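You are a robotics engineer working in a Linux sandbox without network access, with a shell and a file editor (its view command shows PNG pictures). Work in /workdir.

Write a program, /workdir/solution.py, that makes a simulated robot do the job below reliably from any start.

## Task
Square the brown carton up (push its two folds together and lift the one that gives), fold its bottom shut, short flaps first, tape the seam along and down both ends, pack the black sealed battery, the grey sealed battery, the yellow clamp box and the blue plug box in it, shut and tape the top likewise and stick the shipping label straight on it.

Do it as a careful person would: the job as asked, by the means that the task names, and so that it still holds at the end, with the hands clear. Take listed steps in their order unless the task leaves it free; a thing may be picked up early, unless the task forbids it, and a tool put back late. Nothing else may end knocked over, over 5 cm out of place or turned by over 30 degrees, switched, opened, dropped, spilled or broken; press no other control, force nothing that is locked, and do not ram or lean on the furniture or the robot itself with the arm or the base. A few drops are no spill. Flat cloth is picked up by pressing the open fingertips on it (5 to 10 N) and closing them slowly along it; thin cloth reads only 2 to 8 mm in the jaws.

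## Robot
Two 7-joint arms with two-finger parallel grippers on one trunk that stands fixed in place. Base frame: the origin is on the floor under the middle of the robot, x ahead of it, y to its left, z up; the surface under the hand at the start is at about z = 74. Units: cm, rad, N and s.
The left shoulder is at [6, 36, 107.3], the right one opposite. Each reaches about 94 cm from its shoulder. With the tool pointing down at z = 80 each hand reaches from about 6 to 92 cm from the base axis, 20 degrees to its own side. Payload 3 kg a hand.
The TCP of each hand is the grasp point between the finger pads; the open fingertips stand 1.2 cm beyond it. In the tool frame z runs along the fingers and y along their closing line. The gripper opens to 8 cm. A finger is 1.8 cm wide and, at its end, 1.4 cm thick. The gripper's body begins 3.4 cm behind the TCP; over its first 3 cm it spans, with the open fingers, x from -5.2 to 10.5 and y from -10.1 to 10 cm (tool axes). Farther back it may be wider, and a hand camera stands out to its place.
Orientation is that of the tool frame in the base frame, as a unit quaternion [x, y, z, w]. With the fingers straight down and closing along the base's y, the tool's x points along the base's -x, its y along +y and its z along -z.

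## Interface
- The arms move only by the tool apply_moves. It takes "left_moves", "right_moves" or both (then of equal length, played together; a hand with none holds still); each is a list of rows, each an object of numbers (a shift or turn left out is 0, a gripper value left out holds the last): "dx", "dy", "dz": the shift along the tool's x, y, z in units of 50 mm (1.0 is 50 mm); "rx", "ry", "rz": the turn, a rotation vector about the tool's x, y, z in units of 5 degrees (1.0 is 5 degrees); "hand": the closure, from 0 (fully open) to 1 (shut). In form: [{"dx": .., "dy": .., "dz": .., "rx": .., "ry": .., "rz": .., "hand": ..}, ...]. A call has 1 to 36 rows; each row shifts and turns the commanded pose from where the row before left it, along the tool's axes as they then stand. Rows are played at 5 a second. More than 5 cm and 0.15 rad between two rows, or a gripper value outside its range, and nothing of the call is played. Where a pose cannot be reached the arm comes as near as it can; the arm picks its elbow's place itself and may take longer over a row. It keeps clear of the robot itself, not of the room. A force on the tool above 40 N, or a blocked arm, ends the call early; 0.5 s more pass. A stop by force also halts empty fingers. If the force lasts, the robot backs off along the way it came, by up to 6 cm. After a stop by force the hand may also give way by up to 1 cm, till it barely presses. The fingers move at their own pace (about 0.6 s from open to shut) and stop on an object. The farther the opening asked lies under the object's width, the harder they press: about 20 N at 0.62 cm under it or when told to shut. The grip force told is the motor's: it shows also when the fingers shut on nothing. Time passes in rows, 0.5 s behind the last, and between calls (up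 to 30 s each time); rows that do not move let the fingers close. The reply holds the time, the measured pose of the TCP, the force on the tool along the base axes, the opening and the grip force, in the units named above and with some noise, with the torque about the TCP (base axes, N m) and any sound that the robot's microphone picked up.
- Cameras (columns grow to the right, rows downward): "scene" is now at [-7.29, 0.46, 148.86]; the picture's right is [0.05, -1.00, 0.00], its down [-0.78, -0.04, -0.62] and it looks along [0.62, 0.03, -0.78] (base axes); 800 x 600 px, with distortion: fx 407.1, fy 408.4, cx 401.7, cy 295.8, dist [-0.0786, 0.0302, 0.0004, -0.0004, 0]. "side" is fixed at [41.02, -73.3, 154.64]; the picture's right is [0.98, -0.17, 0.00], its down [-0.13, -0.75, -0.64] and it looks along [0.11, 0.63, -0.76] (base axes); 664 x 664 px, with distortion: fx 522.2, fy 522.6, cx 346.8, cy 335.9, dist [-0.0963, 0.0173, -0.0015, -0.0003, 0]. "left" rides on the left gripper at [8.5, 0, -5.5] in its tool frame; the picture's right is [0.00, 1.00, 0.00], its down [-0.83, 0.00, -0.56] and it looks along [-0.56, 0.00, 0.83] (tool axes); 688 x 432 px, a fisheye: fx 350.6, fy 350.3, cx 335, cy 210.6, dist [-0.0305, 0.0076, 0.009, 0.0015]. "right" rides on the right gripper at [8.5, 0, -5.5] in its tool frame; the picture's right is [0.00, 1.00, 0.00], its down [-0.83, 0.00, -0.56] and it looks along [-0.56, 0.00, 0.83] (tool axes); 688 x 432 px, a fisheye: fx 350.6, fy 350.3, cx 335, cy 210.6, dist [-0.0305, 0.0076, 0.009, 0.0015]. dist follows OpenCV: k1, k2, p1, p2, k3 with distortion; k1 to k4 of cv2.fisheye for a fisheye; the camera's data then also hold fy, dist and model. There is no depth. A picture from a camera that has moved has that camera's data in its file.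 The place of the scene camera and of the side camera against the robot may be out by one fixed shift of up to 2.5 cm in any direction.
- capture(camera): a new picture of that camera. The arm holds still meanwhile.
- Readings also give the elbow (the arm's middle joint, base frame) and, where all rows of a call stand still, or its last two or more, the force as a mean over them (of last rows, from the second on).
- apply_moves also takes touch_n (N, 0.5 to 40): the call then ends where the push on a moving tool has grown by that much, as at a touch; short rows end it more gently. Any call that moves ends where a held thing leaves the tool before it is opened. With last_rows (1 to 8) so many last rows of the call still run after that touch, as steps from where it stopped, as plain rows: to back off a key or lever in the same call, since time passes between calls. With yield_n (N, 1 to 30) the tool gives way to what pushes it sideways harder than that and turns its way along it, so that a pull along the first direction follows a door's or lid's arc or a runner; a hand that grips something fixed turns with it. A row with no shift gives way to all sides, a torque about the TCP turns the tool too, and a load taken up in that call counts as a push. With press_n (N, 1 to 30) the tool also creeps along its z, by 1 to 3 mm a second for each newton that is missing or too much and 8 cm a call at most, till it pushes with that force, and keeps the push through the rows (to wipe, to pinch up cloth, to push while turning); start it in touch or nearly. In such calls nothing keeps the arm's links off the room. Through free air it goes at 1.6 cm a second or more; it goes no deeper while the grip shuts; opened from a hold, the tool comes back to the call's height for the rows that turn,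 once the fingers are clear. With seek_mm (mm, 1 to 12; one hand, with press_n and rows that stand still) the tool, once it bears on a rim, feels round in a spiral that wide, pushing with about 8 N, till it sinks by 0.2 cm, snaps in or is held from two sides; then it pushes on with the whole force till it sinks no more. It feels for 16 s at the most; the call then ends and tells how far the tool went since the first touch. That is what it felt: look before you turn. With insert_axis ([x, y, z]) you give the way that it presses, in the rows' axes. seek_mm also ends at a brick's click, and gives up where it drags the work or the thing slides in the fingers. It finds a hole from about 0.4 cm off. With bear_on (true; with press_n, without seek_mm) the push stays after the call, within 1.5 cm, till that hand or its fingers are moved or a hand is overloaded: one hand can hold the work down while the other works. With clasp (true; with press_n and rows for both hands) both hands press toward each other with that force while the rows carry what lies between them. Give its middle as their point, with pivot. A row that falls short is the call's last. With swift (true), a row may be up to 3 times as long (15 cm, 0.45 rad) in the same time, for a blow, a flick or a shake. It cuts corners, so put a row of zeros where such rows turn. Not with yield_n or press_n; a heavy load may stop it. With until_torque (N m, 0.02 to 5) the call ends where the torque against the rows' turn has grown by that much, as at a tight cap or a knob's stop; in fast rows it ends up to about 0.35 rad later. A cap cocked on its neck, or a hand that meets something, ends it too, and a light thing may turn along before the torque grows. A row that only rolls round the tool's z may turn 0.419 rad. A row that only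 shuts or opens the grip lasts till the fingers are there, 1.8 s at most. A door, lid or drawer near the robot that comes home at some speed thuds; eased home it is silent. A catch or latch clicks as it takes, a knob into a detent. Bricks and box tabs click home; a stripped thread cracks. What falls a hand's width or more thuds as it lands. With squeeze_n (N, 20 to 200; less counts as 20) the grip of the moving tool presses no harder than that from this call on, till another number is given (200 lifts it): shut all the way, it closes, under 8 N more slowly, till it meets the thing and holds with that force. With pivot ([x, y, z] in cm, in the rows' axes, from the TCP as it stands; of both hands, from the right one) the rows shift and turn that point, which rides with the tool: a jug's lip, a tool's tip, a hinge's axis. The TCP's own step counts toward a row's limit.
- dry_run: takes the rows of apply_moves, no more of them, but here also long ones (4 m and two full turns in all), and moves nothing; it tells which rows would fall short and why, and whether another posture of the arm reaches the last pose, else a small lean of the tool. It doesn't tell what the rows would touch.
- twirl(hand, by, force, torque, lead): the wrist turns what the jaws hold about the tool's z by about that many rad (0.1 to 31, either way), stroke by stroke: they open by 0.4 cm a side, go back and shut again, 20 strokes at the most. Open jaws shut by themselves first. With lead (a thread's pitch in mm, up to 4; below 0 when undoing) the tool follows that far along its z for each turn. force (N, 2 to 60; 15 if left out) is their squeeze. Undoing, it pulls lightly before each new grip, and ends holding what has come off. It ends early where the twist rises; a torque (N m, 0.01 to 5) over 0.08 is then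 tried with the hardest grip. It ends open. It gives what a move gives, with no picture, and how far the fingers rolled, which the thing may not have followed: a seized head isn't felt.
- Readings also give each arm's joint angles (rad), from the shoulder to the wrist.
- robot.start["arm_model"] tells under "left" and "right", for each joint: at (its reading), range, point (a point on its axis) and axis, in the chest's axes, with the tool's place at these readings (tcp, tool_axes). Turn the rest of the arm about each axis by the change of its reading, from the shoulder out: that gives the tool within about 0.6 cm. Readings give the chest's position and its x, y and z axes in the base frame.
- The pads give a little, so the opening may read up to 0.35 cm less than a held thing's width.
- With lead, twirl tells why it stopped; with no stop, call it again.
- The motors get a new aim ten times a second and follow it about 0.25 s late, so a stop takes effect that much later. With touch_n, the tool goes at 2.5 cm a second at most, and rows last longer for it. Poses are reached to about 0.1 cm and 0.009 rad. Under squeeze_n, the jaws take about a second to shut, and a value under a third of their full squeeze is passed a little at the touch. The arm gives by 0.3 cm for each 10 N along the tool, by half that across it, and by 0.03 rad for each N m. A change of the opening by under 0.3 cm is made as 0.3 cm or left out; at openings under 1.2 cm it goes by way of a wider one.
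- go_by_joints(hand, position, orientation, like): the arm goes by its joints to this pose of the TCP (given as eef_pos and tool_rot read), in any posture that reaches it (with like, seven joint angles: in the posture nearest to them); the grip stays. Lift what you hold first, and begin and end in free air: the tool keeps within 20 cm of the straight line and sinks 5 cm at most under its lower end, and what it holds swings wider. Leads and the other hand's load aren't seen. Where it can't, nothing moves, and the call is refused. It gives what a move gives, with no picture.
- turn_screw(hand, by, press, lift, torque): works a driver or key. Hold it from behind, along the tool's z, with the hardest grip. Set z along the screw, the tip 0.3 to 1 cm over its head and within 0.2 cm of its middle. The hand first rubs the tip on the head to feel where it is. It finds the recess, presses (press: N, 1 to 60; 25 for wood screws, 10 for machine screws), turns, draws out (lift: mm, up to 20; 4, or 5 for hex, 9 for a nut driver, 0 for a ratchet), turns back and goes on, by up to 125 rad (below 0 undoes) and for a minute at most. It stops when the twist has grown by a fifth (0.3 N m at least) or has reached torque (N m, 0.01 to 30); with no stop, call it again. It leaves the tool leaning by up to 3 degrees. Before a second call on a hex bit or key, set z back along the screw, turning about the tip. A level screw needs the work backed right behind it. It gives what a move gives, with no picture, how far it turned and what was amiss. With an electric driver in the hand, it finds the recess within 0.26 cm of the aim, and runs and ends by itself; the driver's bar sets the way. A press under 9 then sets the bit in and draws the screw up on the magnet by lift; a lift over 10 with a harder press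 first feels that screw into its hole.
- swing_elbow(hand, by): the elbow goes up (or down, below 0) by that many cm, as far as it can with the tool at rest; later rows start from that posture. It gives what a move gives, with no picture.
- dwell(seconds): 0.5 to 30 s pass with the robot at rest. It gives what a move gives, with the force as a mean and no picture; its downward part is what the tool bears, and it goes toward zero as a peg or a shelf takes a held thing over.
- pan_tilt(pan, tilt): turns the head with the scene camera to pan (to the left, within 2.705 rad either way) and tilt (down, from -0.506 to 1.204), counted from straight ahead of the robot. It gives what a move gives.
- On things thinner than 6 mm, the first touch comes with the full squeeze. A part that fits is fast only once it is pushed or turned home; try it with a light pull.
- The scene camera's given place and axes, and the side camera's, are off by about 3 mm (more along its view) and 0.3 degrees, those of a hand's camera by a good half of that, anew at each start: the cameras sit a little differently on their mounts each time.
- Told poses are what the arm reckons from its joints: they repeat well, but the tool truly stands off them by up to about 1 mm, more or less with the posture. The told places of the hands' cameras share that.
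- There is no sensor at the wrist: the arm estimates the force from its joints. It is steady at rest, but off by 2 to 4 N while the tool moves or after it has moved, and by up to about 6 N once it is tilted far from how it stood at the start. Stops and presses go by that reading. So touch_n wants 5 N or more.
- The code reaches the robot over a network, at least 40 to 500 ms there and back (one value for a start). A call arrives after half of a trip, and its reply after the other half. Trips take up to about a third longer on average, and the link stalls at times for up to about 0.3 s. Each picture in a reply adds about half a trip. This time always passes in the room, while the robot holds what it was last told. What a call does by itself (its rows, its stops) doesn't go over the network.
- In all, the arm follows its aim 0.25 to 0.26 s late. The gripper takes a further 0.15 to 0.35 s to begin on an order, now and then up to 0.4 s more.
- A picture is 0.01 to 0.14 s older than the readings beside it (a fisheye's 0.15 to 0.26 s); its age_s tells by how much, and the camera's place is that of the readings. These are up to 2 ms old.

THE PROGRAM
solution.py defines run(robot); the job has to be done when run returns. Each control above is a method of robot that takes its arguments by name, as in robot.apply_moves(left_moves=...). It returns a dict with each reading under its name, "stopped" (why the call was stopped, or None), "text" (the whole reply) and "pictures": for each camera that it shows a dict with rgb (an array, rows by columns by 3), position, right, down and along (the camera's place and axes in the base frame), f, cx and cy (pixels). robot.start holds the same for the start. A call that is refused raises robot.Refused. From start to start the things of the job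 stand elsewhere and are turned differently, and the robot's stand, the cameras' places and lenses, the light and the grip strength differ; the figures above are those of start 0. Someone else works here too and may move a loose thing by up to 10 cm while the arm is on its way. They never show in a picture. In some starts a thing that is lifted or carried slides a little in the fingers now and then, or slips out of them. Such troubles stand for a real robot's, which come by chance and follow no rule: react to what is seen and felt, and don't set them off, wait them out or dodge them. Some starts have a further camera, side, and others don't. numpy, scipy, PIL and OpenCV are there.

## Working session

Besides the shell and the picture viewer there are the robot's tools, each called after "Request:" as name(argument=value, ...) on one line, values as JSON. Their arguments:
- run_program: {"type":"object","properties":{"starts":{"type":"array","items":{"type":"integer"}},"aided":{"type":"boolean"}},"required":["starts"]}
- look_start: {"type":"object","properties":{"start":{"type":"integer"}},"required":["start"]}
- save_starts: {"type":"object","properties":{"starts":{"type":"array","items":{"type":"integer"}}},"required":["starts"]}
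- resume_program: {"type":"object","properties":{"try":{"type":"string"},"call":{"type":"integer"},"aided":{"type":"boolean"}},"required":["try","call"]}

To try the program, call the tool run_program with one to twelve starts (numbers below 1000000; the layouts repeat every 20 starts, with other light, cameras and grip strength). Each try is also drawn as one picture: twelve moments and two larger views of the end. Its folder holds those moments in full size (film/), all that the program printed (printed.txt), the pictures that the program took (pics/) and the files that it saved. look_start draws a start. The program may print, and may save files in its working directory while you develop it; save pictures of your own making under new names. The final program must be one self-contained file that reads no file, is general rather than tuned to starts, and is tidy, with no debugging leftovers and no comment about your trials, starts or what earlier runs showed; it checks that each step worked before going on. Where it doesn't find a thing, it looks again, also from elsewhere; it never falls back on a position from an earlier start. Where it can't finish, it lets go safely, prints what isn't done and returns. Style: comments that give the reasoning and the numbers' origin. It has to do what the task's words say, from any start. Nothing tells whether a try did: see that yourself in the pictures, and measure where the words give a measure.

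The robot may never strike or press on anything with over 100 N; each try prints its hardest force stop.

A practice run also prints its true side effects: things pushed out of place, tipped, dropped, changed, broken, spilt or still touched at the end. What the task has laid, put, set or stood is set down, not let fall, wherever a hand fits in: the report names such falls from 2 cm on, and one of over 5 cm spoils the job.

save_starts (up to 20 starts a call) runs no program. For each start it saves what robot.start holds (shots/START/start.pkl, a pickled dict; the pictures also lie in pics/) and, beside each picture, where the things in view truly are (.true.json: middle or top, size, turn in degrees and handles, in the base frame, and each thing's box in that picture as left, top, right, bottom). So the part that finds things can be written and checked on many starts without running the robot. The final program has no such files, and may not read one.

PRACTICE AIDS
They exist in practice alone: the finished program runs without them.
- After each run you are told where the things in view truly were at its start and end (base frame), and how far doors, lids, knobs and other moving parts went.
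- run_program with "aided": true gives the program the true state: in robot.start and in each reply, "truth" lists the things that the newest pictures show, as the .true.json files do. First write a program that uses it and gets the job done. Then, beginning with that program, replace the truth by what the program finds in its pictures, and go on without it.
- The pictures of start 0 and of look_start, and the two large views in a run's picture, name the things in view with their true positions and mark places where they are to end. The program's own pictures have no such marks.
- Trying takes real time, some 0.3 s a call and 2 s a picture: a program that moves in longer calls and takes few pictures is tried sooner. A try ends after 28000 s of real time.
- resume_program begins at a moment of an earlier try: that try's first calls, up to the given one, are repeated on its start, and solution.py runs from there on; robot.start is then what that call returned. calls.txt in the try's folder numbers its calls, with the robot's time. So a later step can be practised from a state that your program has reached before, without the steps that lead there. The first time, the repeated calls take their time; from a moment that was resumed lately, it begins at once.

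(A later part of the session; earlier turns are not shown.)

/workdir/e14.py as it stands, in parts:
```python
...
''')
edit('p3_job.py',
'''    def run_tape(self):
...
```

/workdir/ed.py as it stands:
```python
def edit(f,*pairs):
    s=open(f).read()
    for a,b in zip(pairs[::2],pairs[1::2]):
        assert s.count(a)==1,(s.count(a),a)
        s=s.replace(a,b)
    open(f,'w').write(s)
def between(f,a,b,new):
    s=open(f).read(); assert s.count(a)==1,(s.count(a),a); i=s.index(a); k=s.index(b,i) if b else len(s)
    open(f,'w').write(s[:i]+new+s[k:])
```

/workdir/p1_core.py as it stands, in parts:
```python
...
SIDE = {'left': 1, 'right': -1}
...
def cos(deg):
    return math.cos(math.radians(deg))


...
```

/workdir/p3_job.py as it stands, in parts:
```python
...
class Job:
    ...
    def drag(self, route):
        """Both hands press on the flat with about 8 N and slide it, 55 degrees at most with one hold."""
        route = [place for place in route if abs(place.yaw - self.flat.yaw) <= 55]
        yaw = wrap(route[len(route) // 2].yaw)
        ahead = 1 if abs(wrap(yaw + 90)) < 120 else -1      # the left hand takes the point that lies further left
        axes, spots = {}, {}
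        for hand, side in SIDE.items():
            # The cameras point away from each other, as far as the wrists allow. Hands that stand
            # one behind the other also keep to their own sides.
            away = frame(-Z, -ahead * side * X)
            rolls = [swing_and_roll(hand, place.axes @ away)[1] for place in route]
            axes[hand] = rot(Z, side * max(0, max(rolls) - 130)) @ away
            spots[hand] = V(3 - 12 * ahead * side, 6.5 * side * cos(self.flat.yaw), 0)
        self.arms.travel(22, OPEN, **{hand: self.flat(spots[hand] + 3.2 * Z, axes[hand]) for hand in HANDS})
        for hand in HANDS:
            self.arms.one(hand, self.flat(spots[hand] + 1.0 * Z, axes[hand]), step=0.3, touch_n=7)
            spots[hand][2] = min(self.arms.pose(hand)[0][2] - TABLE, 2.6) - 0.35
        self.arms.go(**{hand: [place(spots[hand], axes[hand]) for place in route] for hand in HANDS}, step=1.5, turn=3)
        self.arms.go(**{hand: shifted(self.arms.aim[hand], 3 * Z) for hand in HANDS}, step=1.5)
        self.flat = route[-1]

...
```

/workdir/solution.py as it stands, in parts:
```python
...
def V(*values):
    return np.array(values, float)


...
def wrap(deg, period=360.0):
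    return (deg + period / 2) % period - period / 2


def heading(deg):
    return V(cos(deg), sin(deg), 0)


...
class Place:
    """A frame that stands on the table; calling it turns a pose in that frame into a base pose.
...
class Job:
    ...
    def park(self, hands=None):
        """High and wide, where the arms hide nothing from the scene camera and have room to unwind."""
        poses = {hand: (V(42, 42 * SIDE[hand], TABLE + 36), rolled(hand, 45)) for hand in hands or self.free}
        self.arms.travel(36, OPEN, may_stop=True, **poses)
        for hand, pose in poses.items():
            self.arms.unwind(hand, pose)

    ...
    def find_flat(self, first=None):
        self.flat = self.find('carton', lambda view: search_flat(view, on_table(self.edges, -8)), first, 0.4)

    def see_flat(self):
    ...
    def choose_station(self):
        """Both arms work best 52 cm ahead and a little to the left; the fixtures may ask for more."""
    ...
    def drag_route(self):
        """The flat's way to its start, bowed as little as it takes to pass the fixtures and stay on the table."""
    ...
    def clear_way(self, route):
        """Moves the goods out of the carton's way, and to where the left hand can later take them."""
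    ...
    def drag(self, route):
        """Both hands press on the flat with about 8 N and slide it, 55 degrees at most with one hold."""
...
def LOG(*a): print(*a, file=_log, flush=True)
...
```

```bash
cd /workdir && ./mk last=1 && cat >> solution.py <<'E'
_sq = Job.square
_done = [0]
def square(j):
    if not _done[0]:
        _done[0] = 1
        goal = {21: 60, 26: 140, 31: 95, 36: 95}[min((21, 26, 31, 36), key=lambda x: abs(x - j.edges[0]))]
        for _ in range(8):
            j.choose_station(); j.start = Place(*(V(j.edges[0] + 24, (j.edges[2] + j.edges[3]) / 2 + 6, 0) - 8.6 * heading(goal))[:2], goal)
            route = j.drag_route()
            if not j.clear_way(route):
                if abs(wrap(j.flat.yaw - goal)) < 6: break
                j.drag(route)
            j.see_flat()
        LOG('=== TURNED', j.flat)
        j.park(); j.find_flat()
        LOG('=== FOUND', j.flat)
        j.see_flat()
    return _sq(j)
Job.square = square
E
```

```text
(no output)
```

Request:
run_program(starts=[213,215,216], aided=true)

```text
start 213: the program ran to its end; ended at 255 s after 125 calls; force stops 0; side effects: none; picture: runs/134_start213/film.png
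truly, at the start (base frame, cm): brown carton middle [36.8, 6.6, 74.2], turned -91.0 degrees; black sealed battery middle [50.5, 41.9, 76.9], turned 51.0 degrees; brown carton inside top [32.3, 6.7, 82.8], turned -91.0 degrees; grey sealed battery middle [60.7, 35.0, 76.9], turned 50.0 degrees; yellow clamp box middle [38.6, 38.9, 76.0], turned 98.0 degrees; blue plug box middle [64.2, 11.9, 76.2], turned 13.0 degrees; shipping label middle [60.5, -35.0, 81.5], turned -90.0 degrees; brown carton back top flap middle [45.8, -10.5, 75.2], turned to 0.0 degrees (shut 90.0, open 0.0); brown carton right top flap middle [45.4, -14.1, 74.5], turned to -0.0 degrees (shut 90.0, open 0.0); brown carton back wall middle [36.4, -10.4, 75.2], turned to 178.0 degrees (shut 90.0, open 0.0); brown carton front top flap middle [46.2, 6.4, 74.2], turned to 0.0 degrees (shut 90.0, open 0.0); brown carton left top flap middle [45.8, 10.0, 74.9], turned to 0.0 degrees (shut 90.0, open 0.0); brown carton right wall middle [36.4, -13.9, 74.5], turned to 2.0 degrees (shut 90.0, open 0.0); brown carton left wall middle [36.8, 10.1, 74.9], turned to 2.0 degrees (shut 90.0, open 0.0); brown carton back bottom flap middle [27.1, -10.2, 75.2], turned to 0.0 degrees (shut 90.0, open 0.0); brown carton right bottom flap middle [27.4, -13.7, 74.5], turned to -0.0 degrees (shut 90.0, open 0.0)
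truly, at the end (base frame, cm): brown carton middle [51.1, 12.7, 74.2], turned -90.0 degrees; black sealed battery middle [72.0, 38.2, 76.9], turned 90.0 degrees; brown carton inside top [46.7, 12.6, 82.8], turned -90.0 degrees; grey sealed battery middle [62.4, 50.3, 75.2], turned -180.0 degrees; yellow clamp box middle [74.1, 28.1, 76.0], turned 90.0 degrees; blue plug box middle [51.9, 49.0, 76.2], turned 0.0 degrees; shipping label middle [60.5, -35.0, 81.5], turned -90.0 degrees; brown carton back bottom flap middle [41.8, 13.0, 91.5], turned to 0.0 degrees (shut 90.0, open 0.0); brown carton back wall middle [51.1, 13.1, 91.5], turned to 88.7 degrees (shut 90.0, open 0.0); brown carton right bottom flap middle [42.2, 0.6, 82.9], turned to -0.0 degrees (shut 90.0, open 0.0); brown carton left bottom flap middle [42.1, 25.0, 82.9], turned to 0.1 degrees (shut 90.0, open 0.0); brown carton right wall middle [51.2, 0.7, 82.9], turned to 91.3 degrees (shut 90.0, open 0.0); brown carton left wall middle [51.1, 25.1, 82.9], turned to 91.3 degrees (shut 90.0, open 0.0); brown carton back top flap middle [60.5, 13.1, 91.5], turned to 0.2 degrees (shut 90.0, open 0.0); brown carton right top flap middle [60.2, 0.7, 82.9], turned to 0.0 degrees (shut 90.0, open 0.0); brown carton left top flap middle [60.1, 25.1, 82.9], turned to 0.1 degrees (shut 90.0, open 0.0)
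truly, parts that move: brown carton back top flap turns from 90 (shut) to 0 (open) degrees: 0 at the start, 0 to 0.2 on the way, 0.2 at the end; brown carton right top flap turns from 90 (shut) to 0 (open) degrees: -0 at the start, -0 to -0 on the way, 0 at the end; brown carton back wall turns from 90 (shut) to 0 (open) degrees: 178 at the start, 45.9 to 178 on the way, 88.7 at the end; brown carton front top flap turns from 90 (shut) to 0 (open) degrees: 0 at the start, 0 to 0.2 on the way, 0.2 at the end; brown carton left top flap turns from 90 (shut) to 0 (open) degrees: 0 at the start, 0 to 0.2 on the way, 0.1 at the end; brown carton right wall turns from 90 (shut) to 0 (open) degrees: 2 at the start, 2 to 134.1 on the way, 91.3 at the end; brown carton left wall turns from 90 (shut) to 0 (open) degrees: 2 at the start, 2 to 134.1 on the way, 91.3 at the end; brown carton back bottom flap turns from 90 (shut) to 0 (open) degrees: 0 at the start, 0 to 0 on the way, 0 at the end

start 215: the program ran to its end; ended at 370 s after 173 calls; force stops 0; side effects: none; picture: runs/134_start215/film.png
truly, at the start (base frame, cm): brown carton middle [46.3, 2.1, 74.2], turned -61.0 degrees; black sealed battery middle [42.8, 24.6, 76.9], turned -86.0 degrees; brown carton inside top [42.4, 0.0, 82.8], turned -61.0 degrees; grey sealed battery middle [62.0, 25.5, 76.9], turned -92.0 degrees; yellow clamp box middle [71.5, 12.0, 76.0], turned 63.0 degrees; blue plug box middle [52.3, 36.7, 76.2], turned 149.0 degrees; shipping label middle [67.6, -39.8, 81.5], turned -93.0 degrees; brown carton back top flap middle [62.8, -8.2, 75.2], turned to 0.0 degrees (shut 90.0, open 0.0); brown carton right top flap middle [64.1, -11.4, 74.5], turned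 to -0.0 degrees (shut 90.0, open 0.0); brown carton back wall middle [54.5, -12.7, 75.2], turned to 178.0 degrees (shut 90.0, open 0.0); brown carton right wall middle [56.3, -15.8, 74.5], turned to 2.0 degrees (shut 90.0, open 0.0); carton leaflet middle [90.7, -10.6, 87.3], turned -95.0 degrees; brown carton back bottom flap middle [46.3, -17.3, 75.2], turned to 0.0 degrees (shut 90.0, open 0.0); brown carton right bottom flap middle [48.4, -20.2, 74.5], turned to -0.0 degrees (shut 90.0, open 0.0); brown carton front top flap middle [54.5, 6.7, 74.2], turned to 0.0 degrees (shut 90.0, open 0.0); label feeder middle [70.2, -39.9, 77.7], turned -93.0 degrees
truly, at the end (base frame, cm): brown carton middle [51.7, 10.2, 74.2], turned -90.0 degrees; black sealed battery middle [75.1, 27.2, 76.9], turned -90.0 degrees; brown carton inside top [47.3, 10.2, 82.8], turned -90.0 degrees; grey sealed battery middle [69.0, 34.0, 76.9], turned -90.0 degrees; yellow clamp box middle [64.9, 46.0, 76.0], turned -180.0 degrees; blue plug box middle [74.9, 39.0, 76.2], turned -180.0 degrees; shipping label middle [67.6, -39.8, 81.5], turned -93.0 degrees; brown carton back bottom flap middle [42.3, 10.7, 91.5], turned to 0.4 degrees (shut 90.0, open 0.0); brown carton back wall middle [51.7, 10.6, 91.5], turned to 88.5 degrees (shut 90.0, open 0.0); brown carton right bottom flap middle [42.6, -1.7, 82.9], turned to -0.0 degrees (shut 90.0, open 0.0); brown carton left bottom flap middle [42.8, 22.6, 82.9], turned to 0.3 degrees (shut 90.0, open 0.0); brown carton right wall middle [51.6, -1.8, 82.9], turned to 91.5 degrees (shut 90.0, open 0.0); brown carton left wall middle [51.8, 22.6, 82.9], turned to 91.5 degrees (shut 90.0, open 0.0); brown carton back top flap middle [61.1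, 10.6, 91.5], turned to 0.4 degrees (shut 90.0, open 0.0); brown carton right top flap middle [60.6, -1.9, 82.9], turned to -0.1 degrees (shut 90.0, open 0.0); brown carton left top flap middle [60.8, 22.5, 82.9], turned to 0.2 degrees (shut 90.0, open 0.0)
truly, parts that move: brown carton back top flap turns from 90 (shut) to 0 (open) degrees: 0 at the start, 0 to 0.4 on the way, 0.4 at the end; brown carton right top flap turns from 90 (shut) to 0 (open) degrees: -0 at the start, -0.1 to -0 on the way, -0.1 at the end; brown carton back wall turns from 90 (shut) to 0 (open) degrees: 178 at the start, 45.8 to 178 on the way, 88.5 at the end; brown carton right wall turns from 90 (shut) to 0 (open) degrees: 2 at the start, 2 to 134.2 on the way, 91.5 at the end; brown carton back bottom flap turns from 90 (shut) to 0 (open) degrees: 0 at the start, 0 to 0.4 on the way, 0.4 at the end; brown carton right bottom flap turns from 90 (shut) to 0 (open) degrees: -0 at the start, -0.1 to -0 on the way, -0 at the end; brown carton front top flap turns from 90 (shut) to 0 (open) degrees: 0 at the start, 0 to 0.1 on the way, 0.1 at the end; brown carton left wall turns from 90 (shut) to 0 (open) degrees: 2 at the start, 2 to 134.2 on the way, 91.5 at the end

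start 216: the program ran to its end; ended at 248 s after 144 calls; force stops 0; side effects: none; picture: runs/134_start216/film.png
truly, at the start (base frame, cm): brown carton middle [51.6, 8.9, 74.2], turned -57.0 degrees; black sealed battery middle [45.4, 43.0, 76.9], turned -89.0 degrees; brown carton inside top [47.8, 6.5, 82.8], turned -57.0 degrees; grey sealed battery middle [73.4, 20.7, 76.9], turned 62.0 degrees; yellow clamp box middle [75.2, 6.4, 76.0], turned -44.0 degrees; blue plug box middle [69.4, 36.3, 76.2], turned -73.0 degrees; shipping label middle [71.3, -21.8, 81.5], turned -90.0 degrees; brown carton back bottom flap middle [52.9, -10.5, 75.2], turned to 0.0 degrees (shut 90.0, open 0.0); brown carton right bottom flap middle [55.1, -13.2, 74.5], turned to -0.0 degrees (shut 90.0, open 0.0); brown carton back wall middle [60.8, -5.4, 75.2], turned to 178.0 degrees (shut 90.0, open 0.0); brown carton front bottom flap middle [43.7, 3.8, 74.2], turned to 0.0 degrees (shut 90.0, open 0.0); brown carton left bottom flap middle [42.1, 7.0, 74.9], turned to 0.0 degrees (shut 90.0, open 0.0); brown carton left wall middle [49.7, 11.9, 74.9], turned to 2.0 degrees (shut 90.0, open 0.0); brown carton back top flap middle [68.7, -0.3, 75.2], turned to 0.0 degrees (shut 90.0, open 0.0); brown carton right top flap middle [70.3, -3.4, 74.5], turned to -0.0 degrees (shut 90.0, open 0.0); red tape gun middle [49.5, -35.6, 76.9], turned 35.0 degrees
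truly, at the end (base frame, cm): brown carton middle [51.8, 9.4, 74.2], turned 42.0 degrees; black sealed battery middle [51.8, 51.0, 76.9], turned 0.0 degrees; brown carton inside top [54.8, 6.1, 82.8], turned 42.0 degrees; grey sealed battery middle [62.7, 52.0, 76.9], turned -180.0 degrees; yellow clamp box middle [58.0, 59.1, 76.0], turned -90.0 degrees; blue plug box middle [72.8, 49.0, 76.2], turned 0.0 degrees; shipping label middle [71.3, -21.8, 81.5], turned -90.0 degrees; red tape gun middle [49.5, -35.6, 76.9], turned 35.0 degrees; brown carton back top flap middle [58.0, 27.8, 75.2], turned to 0.0 degrees (shut 90.0, open 0.0); brown carton right top flap middle [60.9, 29.9, 74.5], turned to -0.0 degrees (shut 90.0, open 0.0); brown carton front top flap middle [45.5, 16.3, 74.2], turned to -0.0 degrees (shut 90.0, open 0.0)
truly, parts that move: brown carton back bottom flap turns from 90 (shut) to 0 (open) degrees: 0 at the start, 0 to 0.4 on the way, 0.4 at the end; brown carton right bottom flap turns from 90 (shut) to 0 (open) degrees: -0 at the start, -0.1 to -0 on the way, -0 at the end; brown carton back wall turns from 90 (shut) to 0 (open) degrees: 178 at the start, 178 to 178 on the way, 178 at the end; brown carton front bottom flap turns from 90 (shut) to 0 (open) degrees: 0 at the start, 0 to 0.1 on the way, 0.1 at the end; brown carton left bottom flap turns from 90 (shut) to 0 (open) degrees: 0 at the start, 0 to 0 on the way, 0 at the end; brown carton left wall turns from 90 (shut) to 0 (open) degrees: 2 at the start, 2 to 2 on the way, 2 at the end; brown carton back top flap turns from 90 (shut) to 0 (open) degrees: 0 at the start, 0 to 0 on the way, 0 at the end; brown carton right top flap turns from 90 (shut) to 0 (open) degrees: -0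 at the start, -0 to -0 on the way, -0 at the end
Stopped: a pose is out of reach. Not done: squaring the carton up.
```

```bash
cd /workdir && for s in 213 215 216; do echo "# $s"; grep -E "see_flat|===|TROUBLE|FAILED|ourow|!!" runs/134_start$s/log.txt | grep -v TOUCH | sed -E 's/ +/ /g; s/F\[[^ ]* g[^ ]* //g; s/, .\[.*t9?0.\)//' | cut -c1-215; done
```

```text
# 213
=== STEP 0 finding the things
 > see_flat ((36.9, 6.6, -91.2 deg), None)
=== STEP 1 squaring the carton up
 27.9 pick:324 L[60.8,34.9,86.8] !! row 4 (left hand): the held thing left the tool
TROUBLE Trouble('the grey sealed battery cannot be reached') ['square:1445', 'clear_way:456', 'pick:313', 'choose_grip:288']
 > see_flat ((37.0, 6.6, -91.2 deg), None)
 154.4 pick:324 L[64.2,12.0,84.7] !! row 4 (left hand): the held thing left the tool
 > see_flat ((36.9, 6.6, -91.1 deg), None)
 > see_flat ((51.4, 12.7, -89.5 deg), None)
# 215
=== STEP 0 finding the things
 > see_flat ((46.3, 2.0, -61.0 deg)
=== STEP 1 squaring the carton up
 > see_flat ((46.3, 2.0, -60.9 deg)
 > see_flat ((50.1, -1.9, -111.8 deg), None)
 > see_flat ((53.6, -6.0, -164.0 deg), None)
 > see_flat ((56.4, -9.1, -212.8 deg), None)
 > see_flat ((56.7, -9.2, -218.1 deg), None)
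=== TURNED (56.7, -9.2, -218.1 deg)
=== FOUND (56.4, -9.3, 141.3 deg)
 > see_flat ((56.7, -9.2, 141.8 deg), None)
 > see_flat ((56.7, -9.2, 141.8 deg), None)
 > see_flat ((54.5, -1.3, 194.7 deg), None)
 > see_flat ((52.8, 6.1, 243.9 deg), None)
 > see_flat ((51.8, 10.0, 269.0 deg)
# 216
=== STEP 0 finding the things
 > see_flat ((51.4, 8.9, -57.2 deg), None)
=== STEP 1 squaring the carton up
 > see_flat ((51.3, 8.9, -57.0 deg), None)
 > see_flat ((47.9, 20.5, -8.1 deg), None)
 130.6 watch:141 L[40.8,7.3,100.6] R[67.1,14.4,100.8] J[1.4,-0.3,-0.7,2.5,-0.2,0.9,1.6][0.4,1.2,1.0,0.5,-0.9,1.6,-1.4] left hand ourow 6 (row 6: the arm would meet the other arm; short by 3.3 cm and 0.0 rad) right h
 > see_flat ((51.7, 9.6, 42.5 deg)
 132.9 drag:472 L[42.6,8.8,100.2] R[65.4,13.1,100.2] B[54.8,6.1,82.8]/42 C[51.8,9.4,74.2]/42/t0 w=2 J[1.4,-0.2,-0.7,2.5,-0.2,0.9,1.3][0.2,1.1,1.0,0.9,-0.9,1.5,-1.1] !! row 5 (left hand): the arm was blocked (arm nea
TROUBLE Trouble('stopped in row 5 (left hand): the arm was blocked (arm near the other arm); the commanded pose is now the measu ['drag:472', 'travel:-583', 'go:1353', 'go:-597']
 134.8 let_go:107 L[42.6,8.8,105.7] J[1.4,-0.3,-0.7,2.4,-0.2,1.0,1.3] left hand ourow 3 (row 3: the arm would meet the other arm; short by 0.6 cm and 0.0 rad)
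 135.6 park:131 L[42.6,8.8,105.6] J[1.4,-0.3,-0.7,2.4,-0.2,1.0,1.3] left hand ourow 1 (row 1: the arm would meet the other arm; short by 4.4 cm and 0.0 rad)
 > see_flat ((51.5, 9.4, 42.2 deg), None)
 > see_flat ((51.6, 9.5, 42.2 deg)
 203.7 drag:472 L[44.6,15.2,101.1] R[61.7,10.3,100.5] J[-0.2,-0.3,0.7,2.5,0.2,0.9,0.4][0.1,0.8,1.0,1.4,-0.7,1.3,-1.0] left hand ourow 14 (row 14: the arm would meet the other arm; short by 1.3 cm and 0.105 rad)
TROUBLE Trouble('a pose is out of reach') ['drag:472', 'travel:-583', 'go:1353', 'go:-597']
 205.4 let_go:107 L[44.5,15.2,103.2] J[-0.2,-0.4,0.7,2.5,0.2,0.9,0.3] left hand ourow 2 (row 2: the arm would meet the other arm; short by 2.0 cm and 0.0 rad)
 206.2 park:131 L[44.5,15.2,103.6] J[-0.2,-0.4,0.7,2.5,0.2,0.9,0.3] left hand ourow 1 (row 1: the arm would meet the other arm; short by 3.0 cm and 0.0 rad)
 > see_flat ((51.5, 9.4, 42.3 deg)
 232.3 drag:472 L[41.6,10.5,97.5] R[64.3,12.3,96.9] B[54.8,6.1,82.8]/42 C[51.8,9.4,74.2]/42/t0 w=2 J[-0.0,-0.2,0.7,2.5,0.2,0.8,1.0][0.2,1.0,0.9,1.1,-0.7,1.3,-1.2] left hand ourow 16 (row 16: the arm would meet the o
FAILED Trouble('a pose is out of reach') ['go:2275', '<lambda>:2147', 'attempt:966', 'square:2301', 'square:1393', 'lay_out_flat:1335', 'drag:1320', 'travel:265', 'go:2201', 'go:251']
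TROUBLE Trouble('a pose is out of reach') ['drag:472', 'travel:-583', 'go:1353', 'go:-597']
 236.0 park:131 L[41.6,10.7,103.2] J[-0.0,-0.3,0.6,2.5,0.2,1.0,1.0] left hand ourow 1 (row 1: the arm would meet the other arm; short by 3.2 cm and 0.0 rad)
```

```bash
cd /workdir && cat > e15.py <<'E'
from ed import *
edit('p3_job.py', '''        route = [place for place in route if abs(place.yaw - self.flat.yaw) <= 55]
        yaw = wrap(route[len(route) // 2].yaw)
        ahead = 1 if abs(wrap(yaw + 90)) < 120 else -1      # the left hand takes the point that lies further left
        axes, spots = {}, {}
        for hand, side in SIDE.items():
            # The cameras point away from each other, as far as the wrists allow. Hands that stand
            # one behind the other also keep to their own sides.
''', '''        def spot(side, ahead):                              # hands that stand one behind the other keep to their own sides
            return V(3 - 12 * ahead * side, 6.5 * side * cos(self.flat.yaw), 0)

        route = [place for place in route if abs(place.yaw - self.flat.yaw) <= 55]
        # The left hand takes the end that stays further left, or the arms would cross.
        ahead = max((1, -1), key=lambda ahead: min(place.axes[1] @ (spot(1, ahead) - spot(-1, ahead)) for place in route))
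        axes, spots = {}, {}
        for hand, side in SIDE.items():
            # The cameras point away from each other, as far as the wrists allow.
''', '''            spots[hand] = V(3 - 12 * ahead * side, 6.5 * side * cos(self.flat.yaw), 0)
''', '''            spots[hand] = spot(side, ahead)
''')
E
PYTHONPATH=. python3 e15.py; grep -E "still_there|find_item|reaches|TROUBLE|left the tool" runs/134_start213/log.txt | sed -E 's/ +/ /g; s/sealed battery//' | cut -c1-160 | sed -n 1,24p
```

```text
 > find_item ('yellow clamp box', (38.9, 39.2, -81.9 deg), (8.5, 5.0, 4.0), '[38.6, 38.9, 76.0] 98.0 t0')
 > find_item ('blue plug box', (64.8, 11.9, 12.7 deg), (8.0, 4.5, 4.5), '[64.2, 11.9, 76.2] 13.0 t0')
 > find_item ('black ', (50.9, 42.3, 50.7 deg), (9.7, 4.3, 5.2), '[50.5, 41.9, 76.9] 51.0 t0')
 > find_item ('grey ', (61.2, 35.3, 50.8 deg), (9.7, 2.5, 5.2), '[60.7, 35.0, 76.9] 50.0 t0')
 > reaches (True, array([61., 35., 79.]), array([ 0., 0., -1.]))
 > still_there (np.True_, 'grey ', (60.8, 34.9, 50.1 deg), (9.7, 2.5, 5.2), '[60.7, 35.0, 76.9] 50.0 t0')
 27.9 pick:324 L[60.8,34.9,86.8] F[2,-1,1] g0.0 !! row 4 (left hand): the held thing left the tool
 > reaches (True, array([61., 35., 79.]), array([ 0., 0., -1.]))
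 > find_item ('grey ', (50.1, 42.2, 50.3 deg), (9.7, 2.5, 5.2), '[63.3, 31.0, 75.2] 61.0 t90')
 > still_there (False, 'grey ', (50.1, 42.2, 50.3 deg), (9.7, 2.5, 5.2), '[63.3, 31.0, 75.2] 61.0 t90')
TROUBLE Trouble('the grey  cannot be reached') ['square:1445', 'clear_way:456', 'pick:313', 'choose_grip:288']
 > find_item ('yellow clamp box', (38.9, 39.2, -81.9 deg), (8.5, 5.0, 4.0), '[38.6, 38.9, 76.0] 98.0 t0')
 > find_item ('blue plug box', (64.7, 11.9, 12.8 deg), (8.0, 4.5, 4.5), '[64.2, 11.9, 76.2] 13.0 t0')
 > find_item ('black ', (50.9, 42.3, 50.6 deg), (9.7, 4.3, 5.2), '[50.5, 41.9, 76.9] 51.0 t0')
 > find_item ('grey ', (63.6, 31.3, 60.9 deg), (9.7, 5.2, 2.5), '[63.3, 31.0, 75.2] 61.0 t90')
 > reaches (True, array([51., 42., 79.]), array([ 0., 0., -1.]))
 > still_there (np.True_, 'black ', (50.5, 41.8, 50.6 deg), (9.7, 4.3, 5.2), '[50.5, 41.9, 76.9] 51.0 t0')
 > reaches (True, array([72., 38., 79.]), array([ 0., 0., -1.]))
 > reaches (True, array([39., 39., 78.]), array([ 0., 0., -1.]))
 > still_there (np.True_, 'yellow clamp box', (38.7, 38.9, -81.8 deg), (8.5, 5.0, 4.0), '[38.6, 38.9, 76.0] 98.0 t0')
 > reaches (True, array([39., 39., 78.]), array([ 0., 0., -1.]))
 > still_there (False, 'yellow clamp box', (35.8, 31.2, -80.6 deg), (8.5, 5.0, 4.0), '[35.8, 31.1, 76.0] 100.0 t0')
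 > reaches (True, array([36., 31., 78.]), array([ 0., 0., -1.]))
 > still_there (np.True_, 'yellow clamp box', (35.8, 31.1, -80.0 deg), (8.5, 5.0, 4.0), '[35.8, 31.1, 76.0] 100.0 t0')
```

```bash
cd /workdir && grep -n "choose_grip" p3_job.py; for d in runs/1[0-3][0-9]_*; do awk -v d=$(basename $d) '/=== STEP 6/{p=1} /=== STEP 7/{p=0} p&&/left the tool/{s=$2" "$3; w=1; match($0,/row [0-9]+/); r=substr($0,RSTART,RLENGTH); print d, s, r} p&&w&&/> (find_item|still_there|count_in)/{print "      ", substr($0,10,110); if($0!~/count_in/) w=0}' $d/log.txt 2>/dev/null; done | grep -A2 -E "carry|put_in" | grep -v "^--" | cut -c1-130 | head -60
```

```text
271:    def choose_grip(self, name):
313:            grip, before = self.choose_grip(name), self.items[name].place
123_start144 carry:334 L[62.2,48.0,97.1] row 4
       count_in (131, ['grey sealed battery'])
       find_item ('grey sealed battery', (62.3, 47.7, 2.1 deg), (9.7, 2.5, 5.2), '[62.2, 48.0, 76.9] -179.0 t0')
123_start149 carry:334 L[53.5,20.9,101.1] row 17
       count_in (102, ['black sealed battery', 'grey sealed battery'])
       find_item ('black sealed battery', (58.7, 28.6, 118.4 deg), (9.7, 4.3, 5.2), '[58.9, 28.7, 76.9] 120.0 t0')
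123_start152 carry:334 L[67.1,32.1,96.7] row 4
       count_in (46, ['blue plug box', 'black sealed battery', 'grey sealed battery'])
       find_item ('blue plug box', (61.6, 32.0, -94.0 deg), (8.0, 4.5, 4.5), '[61.5, 32.1, 76.2] -93.0 t90')
129_start169 carry:340 L[62.3,24.8,100.9] row 12
       count_in (50, ['blue plug box', 'black sealed battery', 'grey sealed battery'])
       find_item ('blue plug box', (64.2, 28.3, -89.8 deg), (8.0, 4.5, 4.5), '[64.2, 28.5, 76.2] -90.0 t0')
130_start189 carry:340 L[50.9,19.4,101.0] row 17
       count_in (100, ['black sealed battery', 'grey sealed battery'])
       find_item ('black sealed battery', (52.0, 23.6, 125.0 deg), (9.7, 4.3, 5.2), None)
133_start209 carry:340 L[57.0,54.8,100.5] row 5
       count_in (99, ['black sealed battery', 'grey sealed battery'])
       find_item ('black sealed battery', (57.1, 55.1, 2.8 deg), (9.7, 4.3, 5.2), '[57.1, 54.9, 76.9] -179.0 t0')
133_start209 carry:340 L[67.7,48.7,101.0] row 7
       count_in (130, ['grey sealed battery'])
       find_item ('grey sealed battery', (68.9, 52.1, -91.8 deg), (9.7, 2.5, 5.2), '[69.0, 52.0, 76.9] -90.0 t0')
```

```bash
cd /workdir && sed -n '/def room_for_gun\|def gun_grip\|def choose_gun/,+3p' p3_job.py | head -5; awk 'NR>=770 && NR<=880' p3_job.py; sed -n '/^def slant/,/^def [a-z]*(/p;/^def frame/,/^def [a-z]*(/p' p1_core.py
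```

```text
        steps = np.concatenate([np.eye(3, dtype=int), -np.eye(3, dtype=int)])
        left = np.full(cost.shape, np.inf)
        left[cell(state(goal))] = 0
        for _ in range(120):
            left = np.minimum(left, cost + np.min([np.roll(left, step, (0, 1, 2)) for step in steps], axis=0))
        way = [np.round(state(self.gun))]
        while 0 < left[cell(way[-1])] < np.inf:
            way.append(min(way[-1] + steps, key=lambda numbers: left[cell(numbers)]))
        end = way[-1] + wrap(state(goal) - way[-1], 1)
        way = ndimage.uniform_filter1d([state(self.gun)] * 3 + way + [end] * 3, 5, axis=0, mode='nearest')
        return [Place(*(hubs[0, 0] + 2 * V(x, y) - Place(0, 0, 10 * k, goal.side).point(HUB)[:2]), 10 * k, goal.side)
                for x, y, k in way]

    def plan_slide(self):
        """The hand that can follow the gun's way the farthest, its poses, and whether it grips.

        A grip on the handle steers best. Where there is no room for that, the open fingertips press on the roll.
        """
        others = self.fixtures(gun=False) + self.goods() + [solid(self.box, (-12.5, -9, 0), (12.5, 9, self.crease + 4))]
        holds = [(True, GUN_GRIP - back * X, spin, lean) for back in (2, 6, 10) for spin in (0, 180) for lean in (0, 25, -25)]
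        holds += [(False, HUB + 1.2 * Z, spin, lean) for spin in range(0, 360, 15) for lean in (0, 20, -20)]
        route, ways = self.gun_route(others), []
        for hand, (grips, spot, spin, lean) in itertools.product(self.free, holds):
            def wrist(pose):
                """How far the arm has to reach, and how far its last joint has to roll (it can from -119 to 209)."""
                arm = backed(pose, 24)[0] - SHOULDER * (1, SIDE[hand], 1)
                return np.linalg.norm(arm), swing_and_roll(hand, pose[1])[1] + SIDE[hand] * bearing(arm)

            def can(pose):
                reach, roll = wrist(pose)
                return 25 < reach < EASY_REACH + 7 and -80 < roll < 185 and clearance(hand_cloud(pose, 7), others) > 0.5

            poses = list(itertools.takewhile(can, (place(spot, rot(Z, spin) @ rot(Y, lean) @ DOWN) for place in route)))
            if len(poses) > 4:
                strain = abs(lean) / 8 + abs(np.mean([wrist(pose)[1] for pose in poses]) - 50) / 50
                ways.append((len(poses) + 100 * grips - strain, hand, poses, grips))
        for _, hand, poses, grips in sorted(ways, key=lambda way: -way[0]):
            if self.arms.reaches(hand, way_over(hand, self.arms.aim[hand], poses[0], self.crease + 12)):
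                return hand, poses, grips
        raise Trouble('the tape gun lies where no hand gets at it')

    def slide_gun(self):
        arms, (hand, poses, grips) = self.arms, self.plan_slide()
        arms.travel(self.crease + 12, 7, **{hand: shifted(poses[0], 4.5 * Z)})
        touched = arms.one(hand, shifted(poses[0], 0 * Z if grips else -1.2 * Z), step=0.4, touch_n=10)
        raised = arms.aim[hand][0] - poses[0][0]                        # it may lean on something
        if grips:
            arms.jaws(0, hand, squeeze_n=85)
            if arms.gap(hand) > 1.5:
                arms.one(hand, [shifted(pose, raised) for pose in poses], step=2, may_stop=True)
            arms.jaws(6, hand)
        elif touched:
            # The arm's give makes 13 N of these 0.4 cm.
            arms.one(hand, [shifted(pose, raised - 0.4 * Z) for pose in poses], step=2, turn=3, may_stop=True)
        arms.one(hand, shifted(arms.aim[hand], 5 * Z), step=1.5)

    def turn_gun_over(self):
        """Tilts a gun that lies on its wrong side about the line from its roll's rim to its roller's, and lets it sink over.

        The hand starts out leaning the other way, so that it is level when the gun has turned by 125 degrees.
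        """
        arms, edge = self.arms, 8.33 * heading(43)
        hinge, (position, axes) = self.gun.point(edge), self.gun(GUN_GRIP - 7 * X, frame(slant(X, 50), Z))
        turns = {deg: rot(np.cross(Z, self.gun.axes @ edge), deg) for deg in range(0, 126, 5)}
        way = [(hinge + turn @ (position - hinge) + 5.8 * max(0, -cos(deg)) * Z, turn @ axes) for deg, turn in turns.items()]
        arms.travel(self.crease + 12, 6, right=shifted(way[0], 5 * Z))
        if arms.go(right=way[0], step=0.5, touch_n=12):
            raise Trouble('the fingers missed the tape gun')
        arms.jaws(0, 'right', squeeze_n=85)
        arms.go(right=way, step=1.6, turn=6, may_stop=True)
        arms.jaws(OPEN, 'right')
        arms.go(right=backed(arms.aim['right'], 8), step=1, may_stop=True)

    def lay_gun_down(self):
        """Takes a gun that stands on edge by its roll, carries it to its own place and tips it toward its plate.

        At 50 degrees it is well past its balance, and the hand's body is still 2 cm over the table.
        """
        arms, gun, high = self.arms, self.gun, 8.6
        x, y, _ = (self.home or gun).point(HUB * (0, 1, 0))
        others = self.fixtures(gun=False) + [solid(self.box, (-12.5, -9, 0), (12.5, 9, self.crease))]
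        # The gun's head may stand 15 cm high, so the camera goes on the handle's side if it can.
        for end, nearer, turn in itertools.product((-X, X), (3, 9), (0, 40, -40, 80, -80)):
            def tipped(deg, lift):
                return there((high * cos(deg) + 2.9 * sin(deg) + lift) * Z, rot(X, deg) @ frame(-Z, end))

            there = Place(x - nearer, y, gun.yaw + turn)
            grip = gun(high * Z, frame(-Z, end))
            way = [shifted(grip, 9 * Z), tipped(0, 9), tipped(0, 1), tipped(25, 1), tipped(50, 1), tipped(50, 0.2)]
            over = way_over('right', arms.aim['right'], backed(grip, 5), self.crease + 12)
            needed = np.concatenate([hand_cloud(way[-1], OPEN), there.point(cloud(((-20, -8, 0), (20, 6, 0))))])
            if clearance(needed, others) > 0.5 and arms.reaches('right', over + [grip] + way + [backed(way[-1], 8)]):
                break
        else:
            raise Trouble('the tape gun stands where the hand does not get at it')
        arms.go(right=over, gap=OPEN)
        if not arms.go(right=grip, step=0.5, touch_n=10):
            arms.jaws(0, 'right', squeeze_n=60)
            if arms.gap('right') > 4:
                arms.go(right=way, step=2.5, turn=6, may_stop=True)
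        arms.jaws(OPEN, 'right')
        arms.go(right=backed(arms.aim['right'], 8), step=1)

    def see_gun(self, slack=12):
        """Looks at the gun from close by. One that has fallen is first brought back to within `slack` of its place."""
        def astray():
            goal, most = (self.home, slack) if self.gun.side > 0 else (self.gun_goal(), 5)
            return self.gun.apart(goal) > most or abs(wrap(self.gun.yaw - goal.yaw)) > 20

        for _ in range(16):
def frame(z, x):
    """The axes whose z is `z` and whose x lies as near to `x` as it can."""
    z = unit(z)
    x = unit(x - z * (x @ z))
    return np.column_stack([x, np.cross(z, x), z])


def slant(toward, deg):
def slant(toward, deg):
    """The direction that leaves the straight way down by `deg` toward a level direction."""
    return toward * sin(deg) - Z * cos(deg)


DOWN = frame(-Z, -X)
# The middle of the fingertips' end and its two corners, in the tool's axes.
TIP, TIP_FORE, TIP_AFT = V(0, 0, 1.2), V(0.9, 0, 1.2), V(-0.9, 0, 1.2)


def put(point, axes, part):
```

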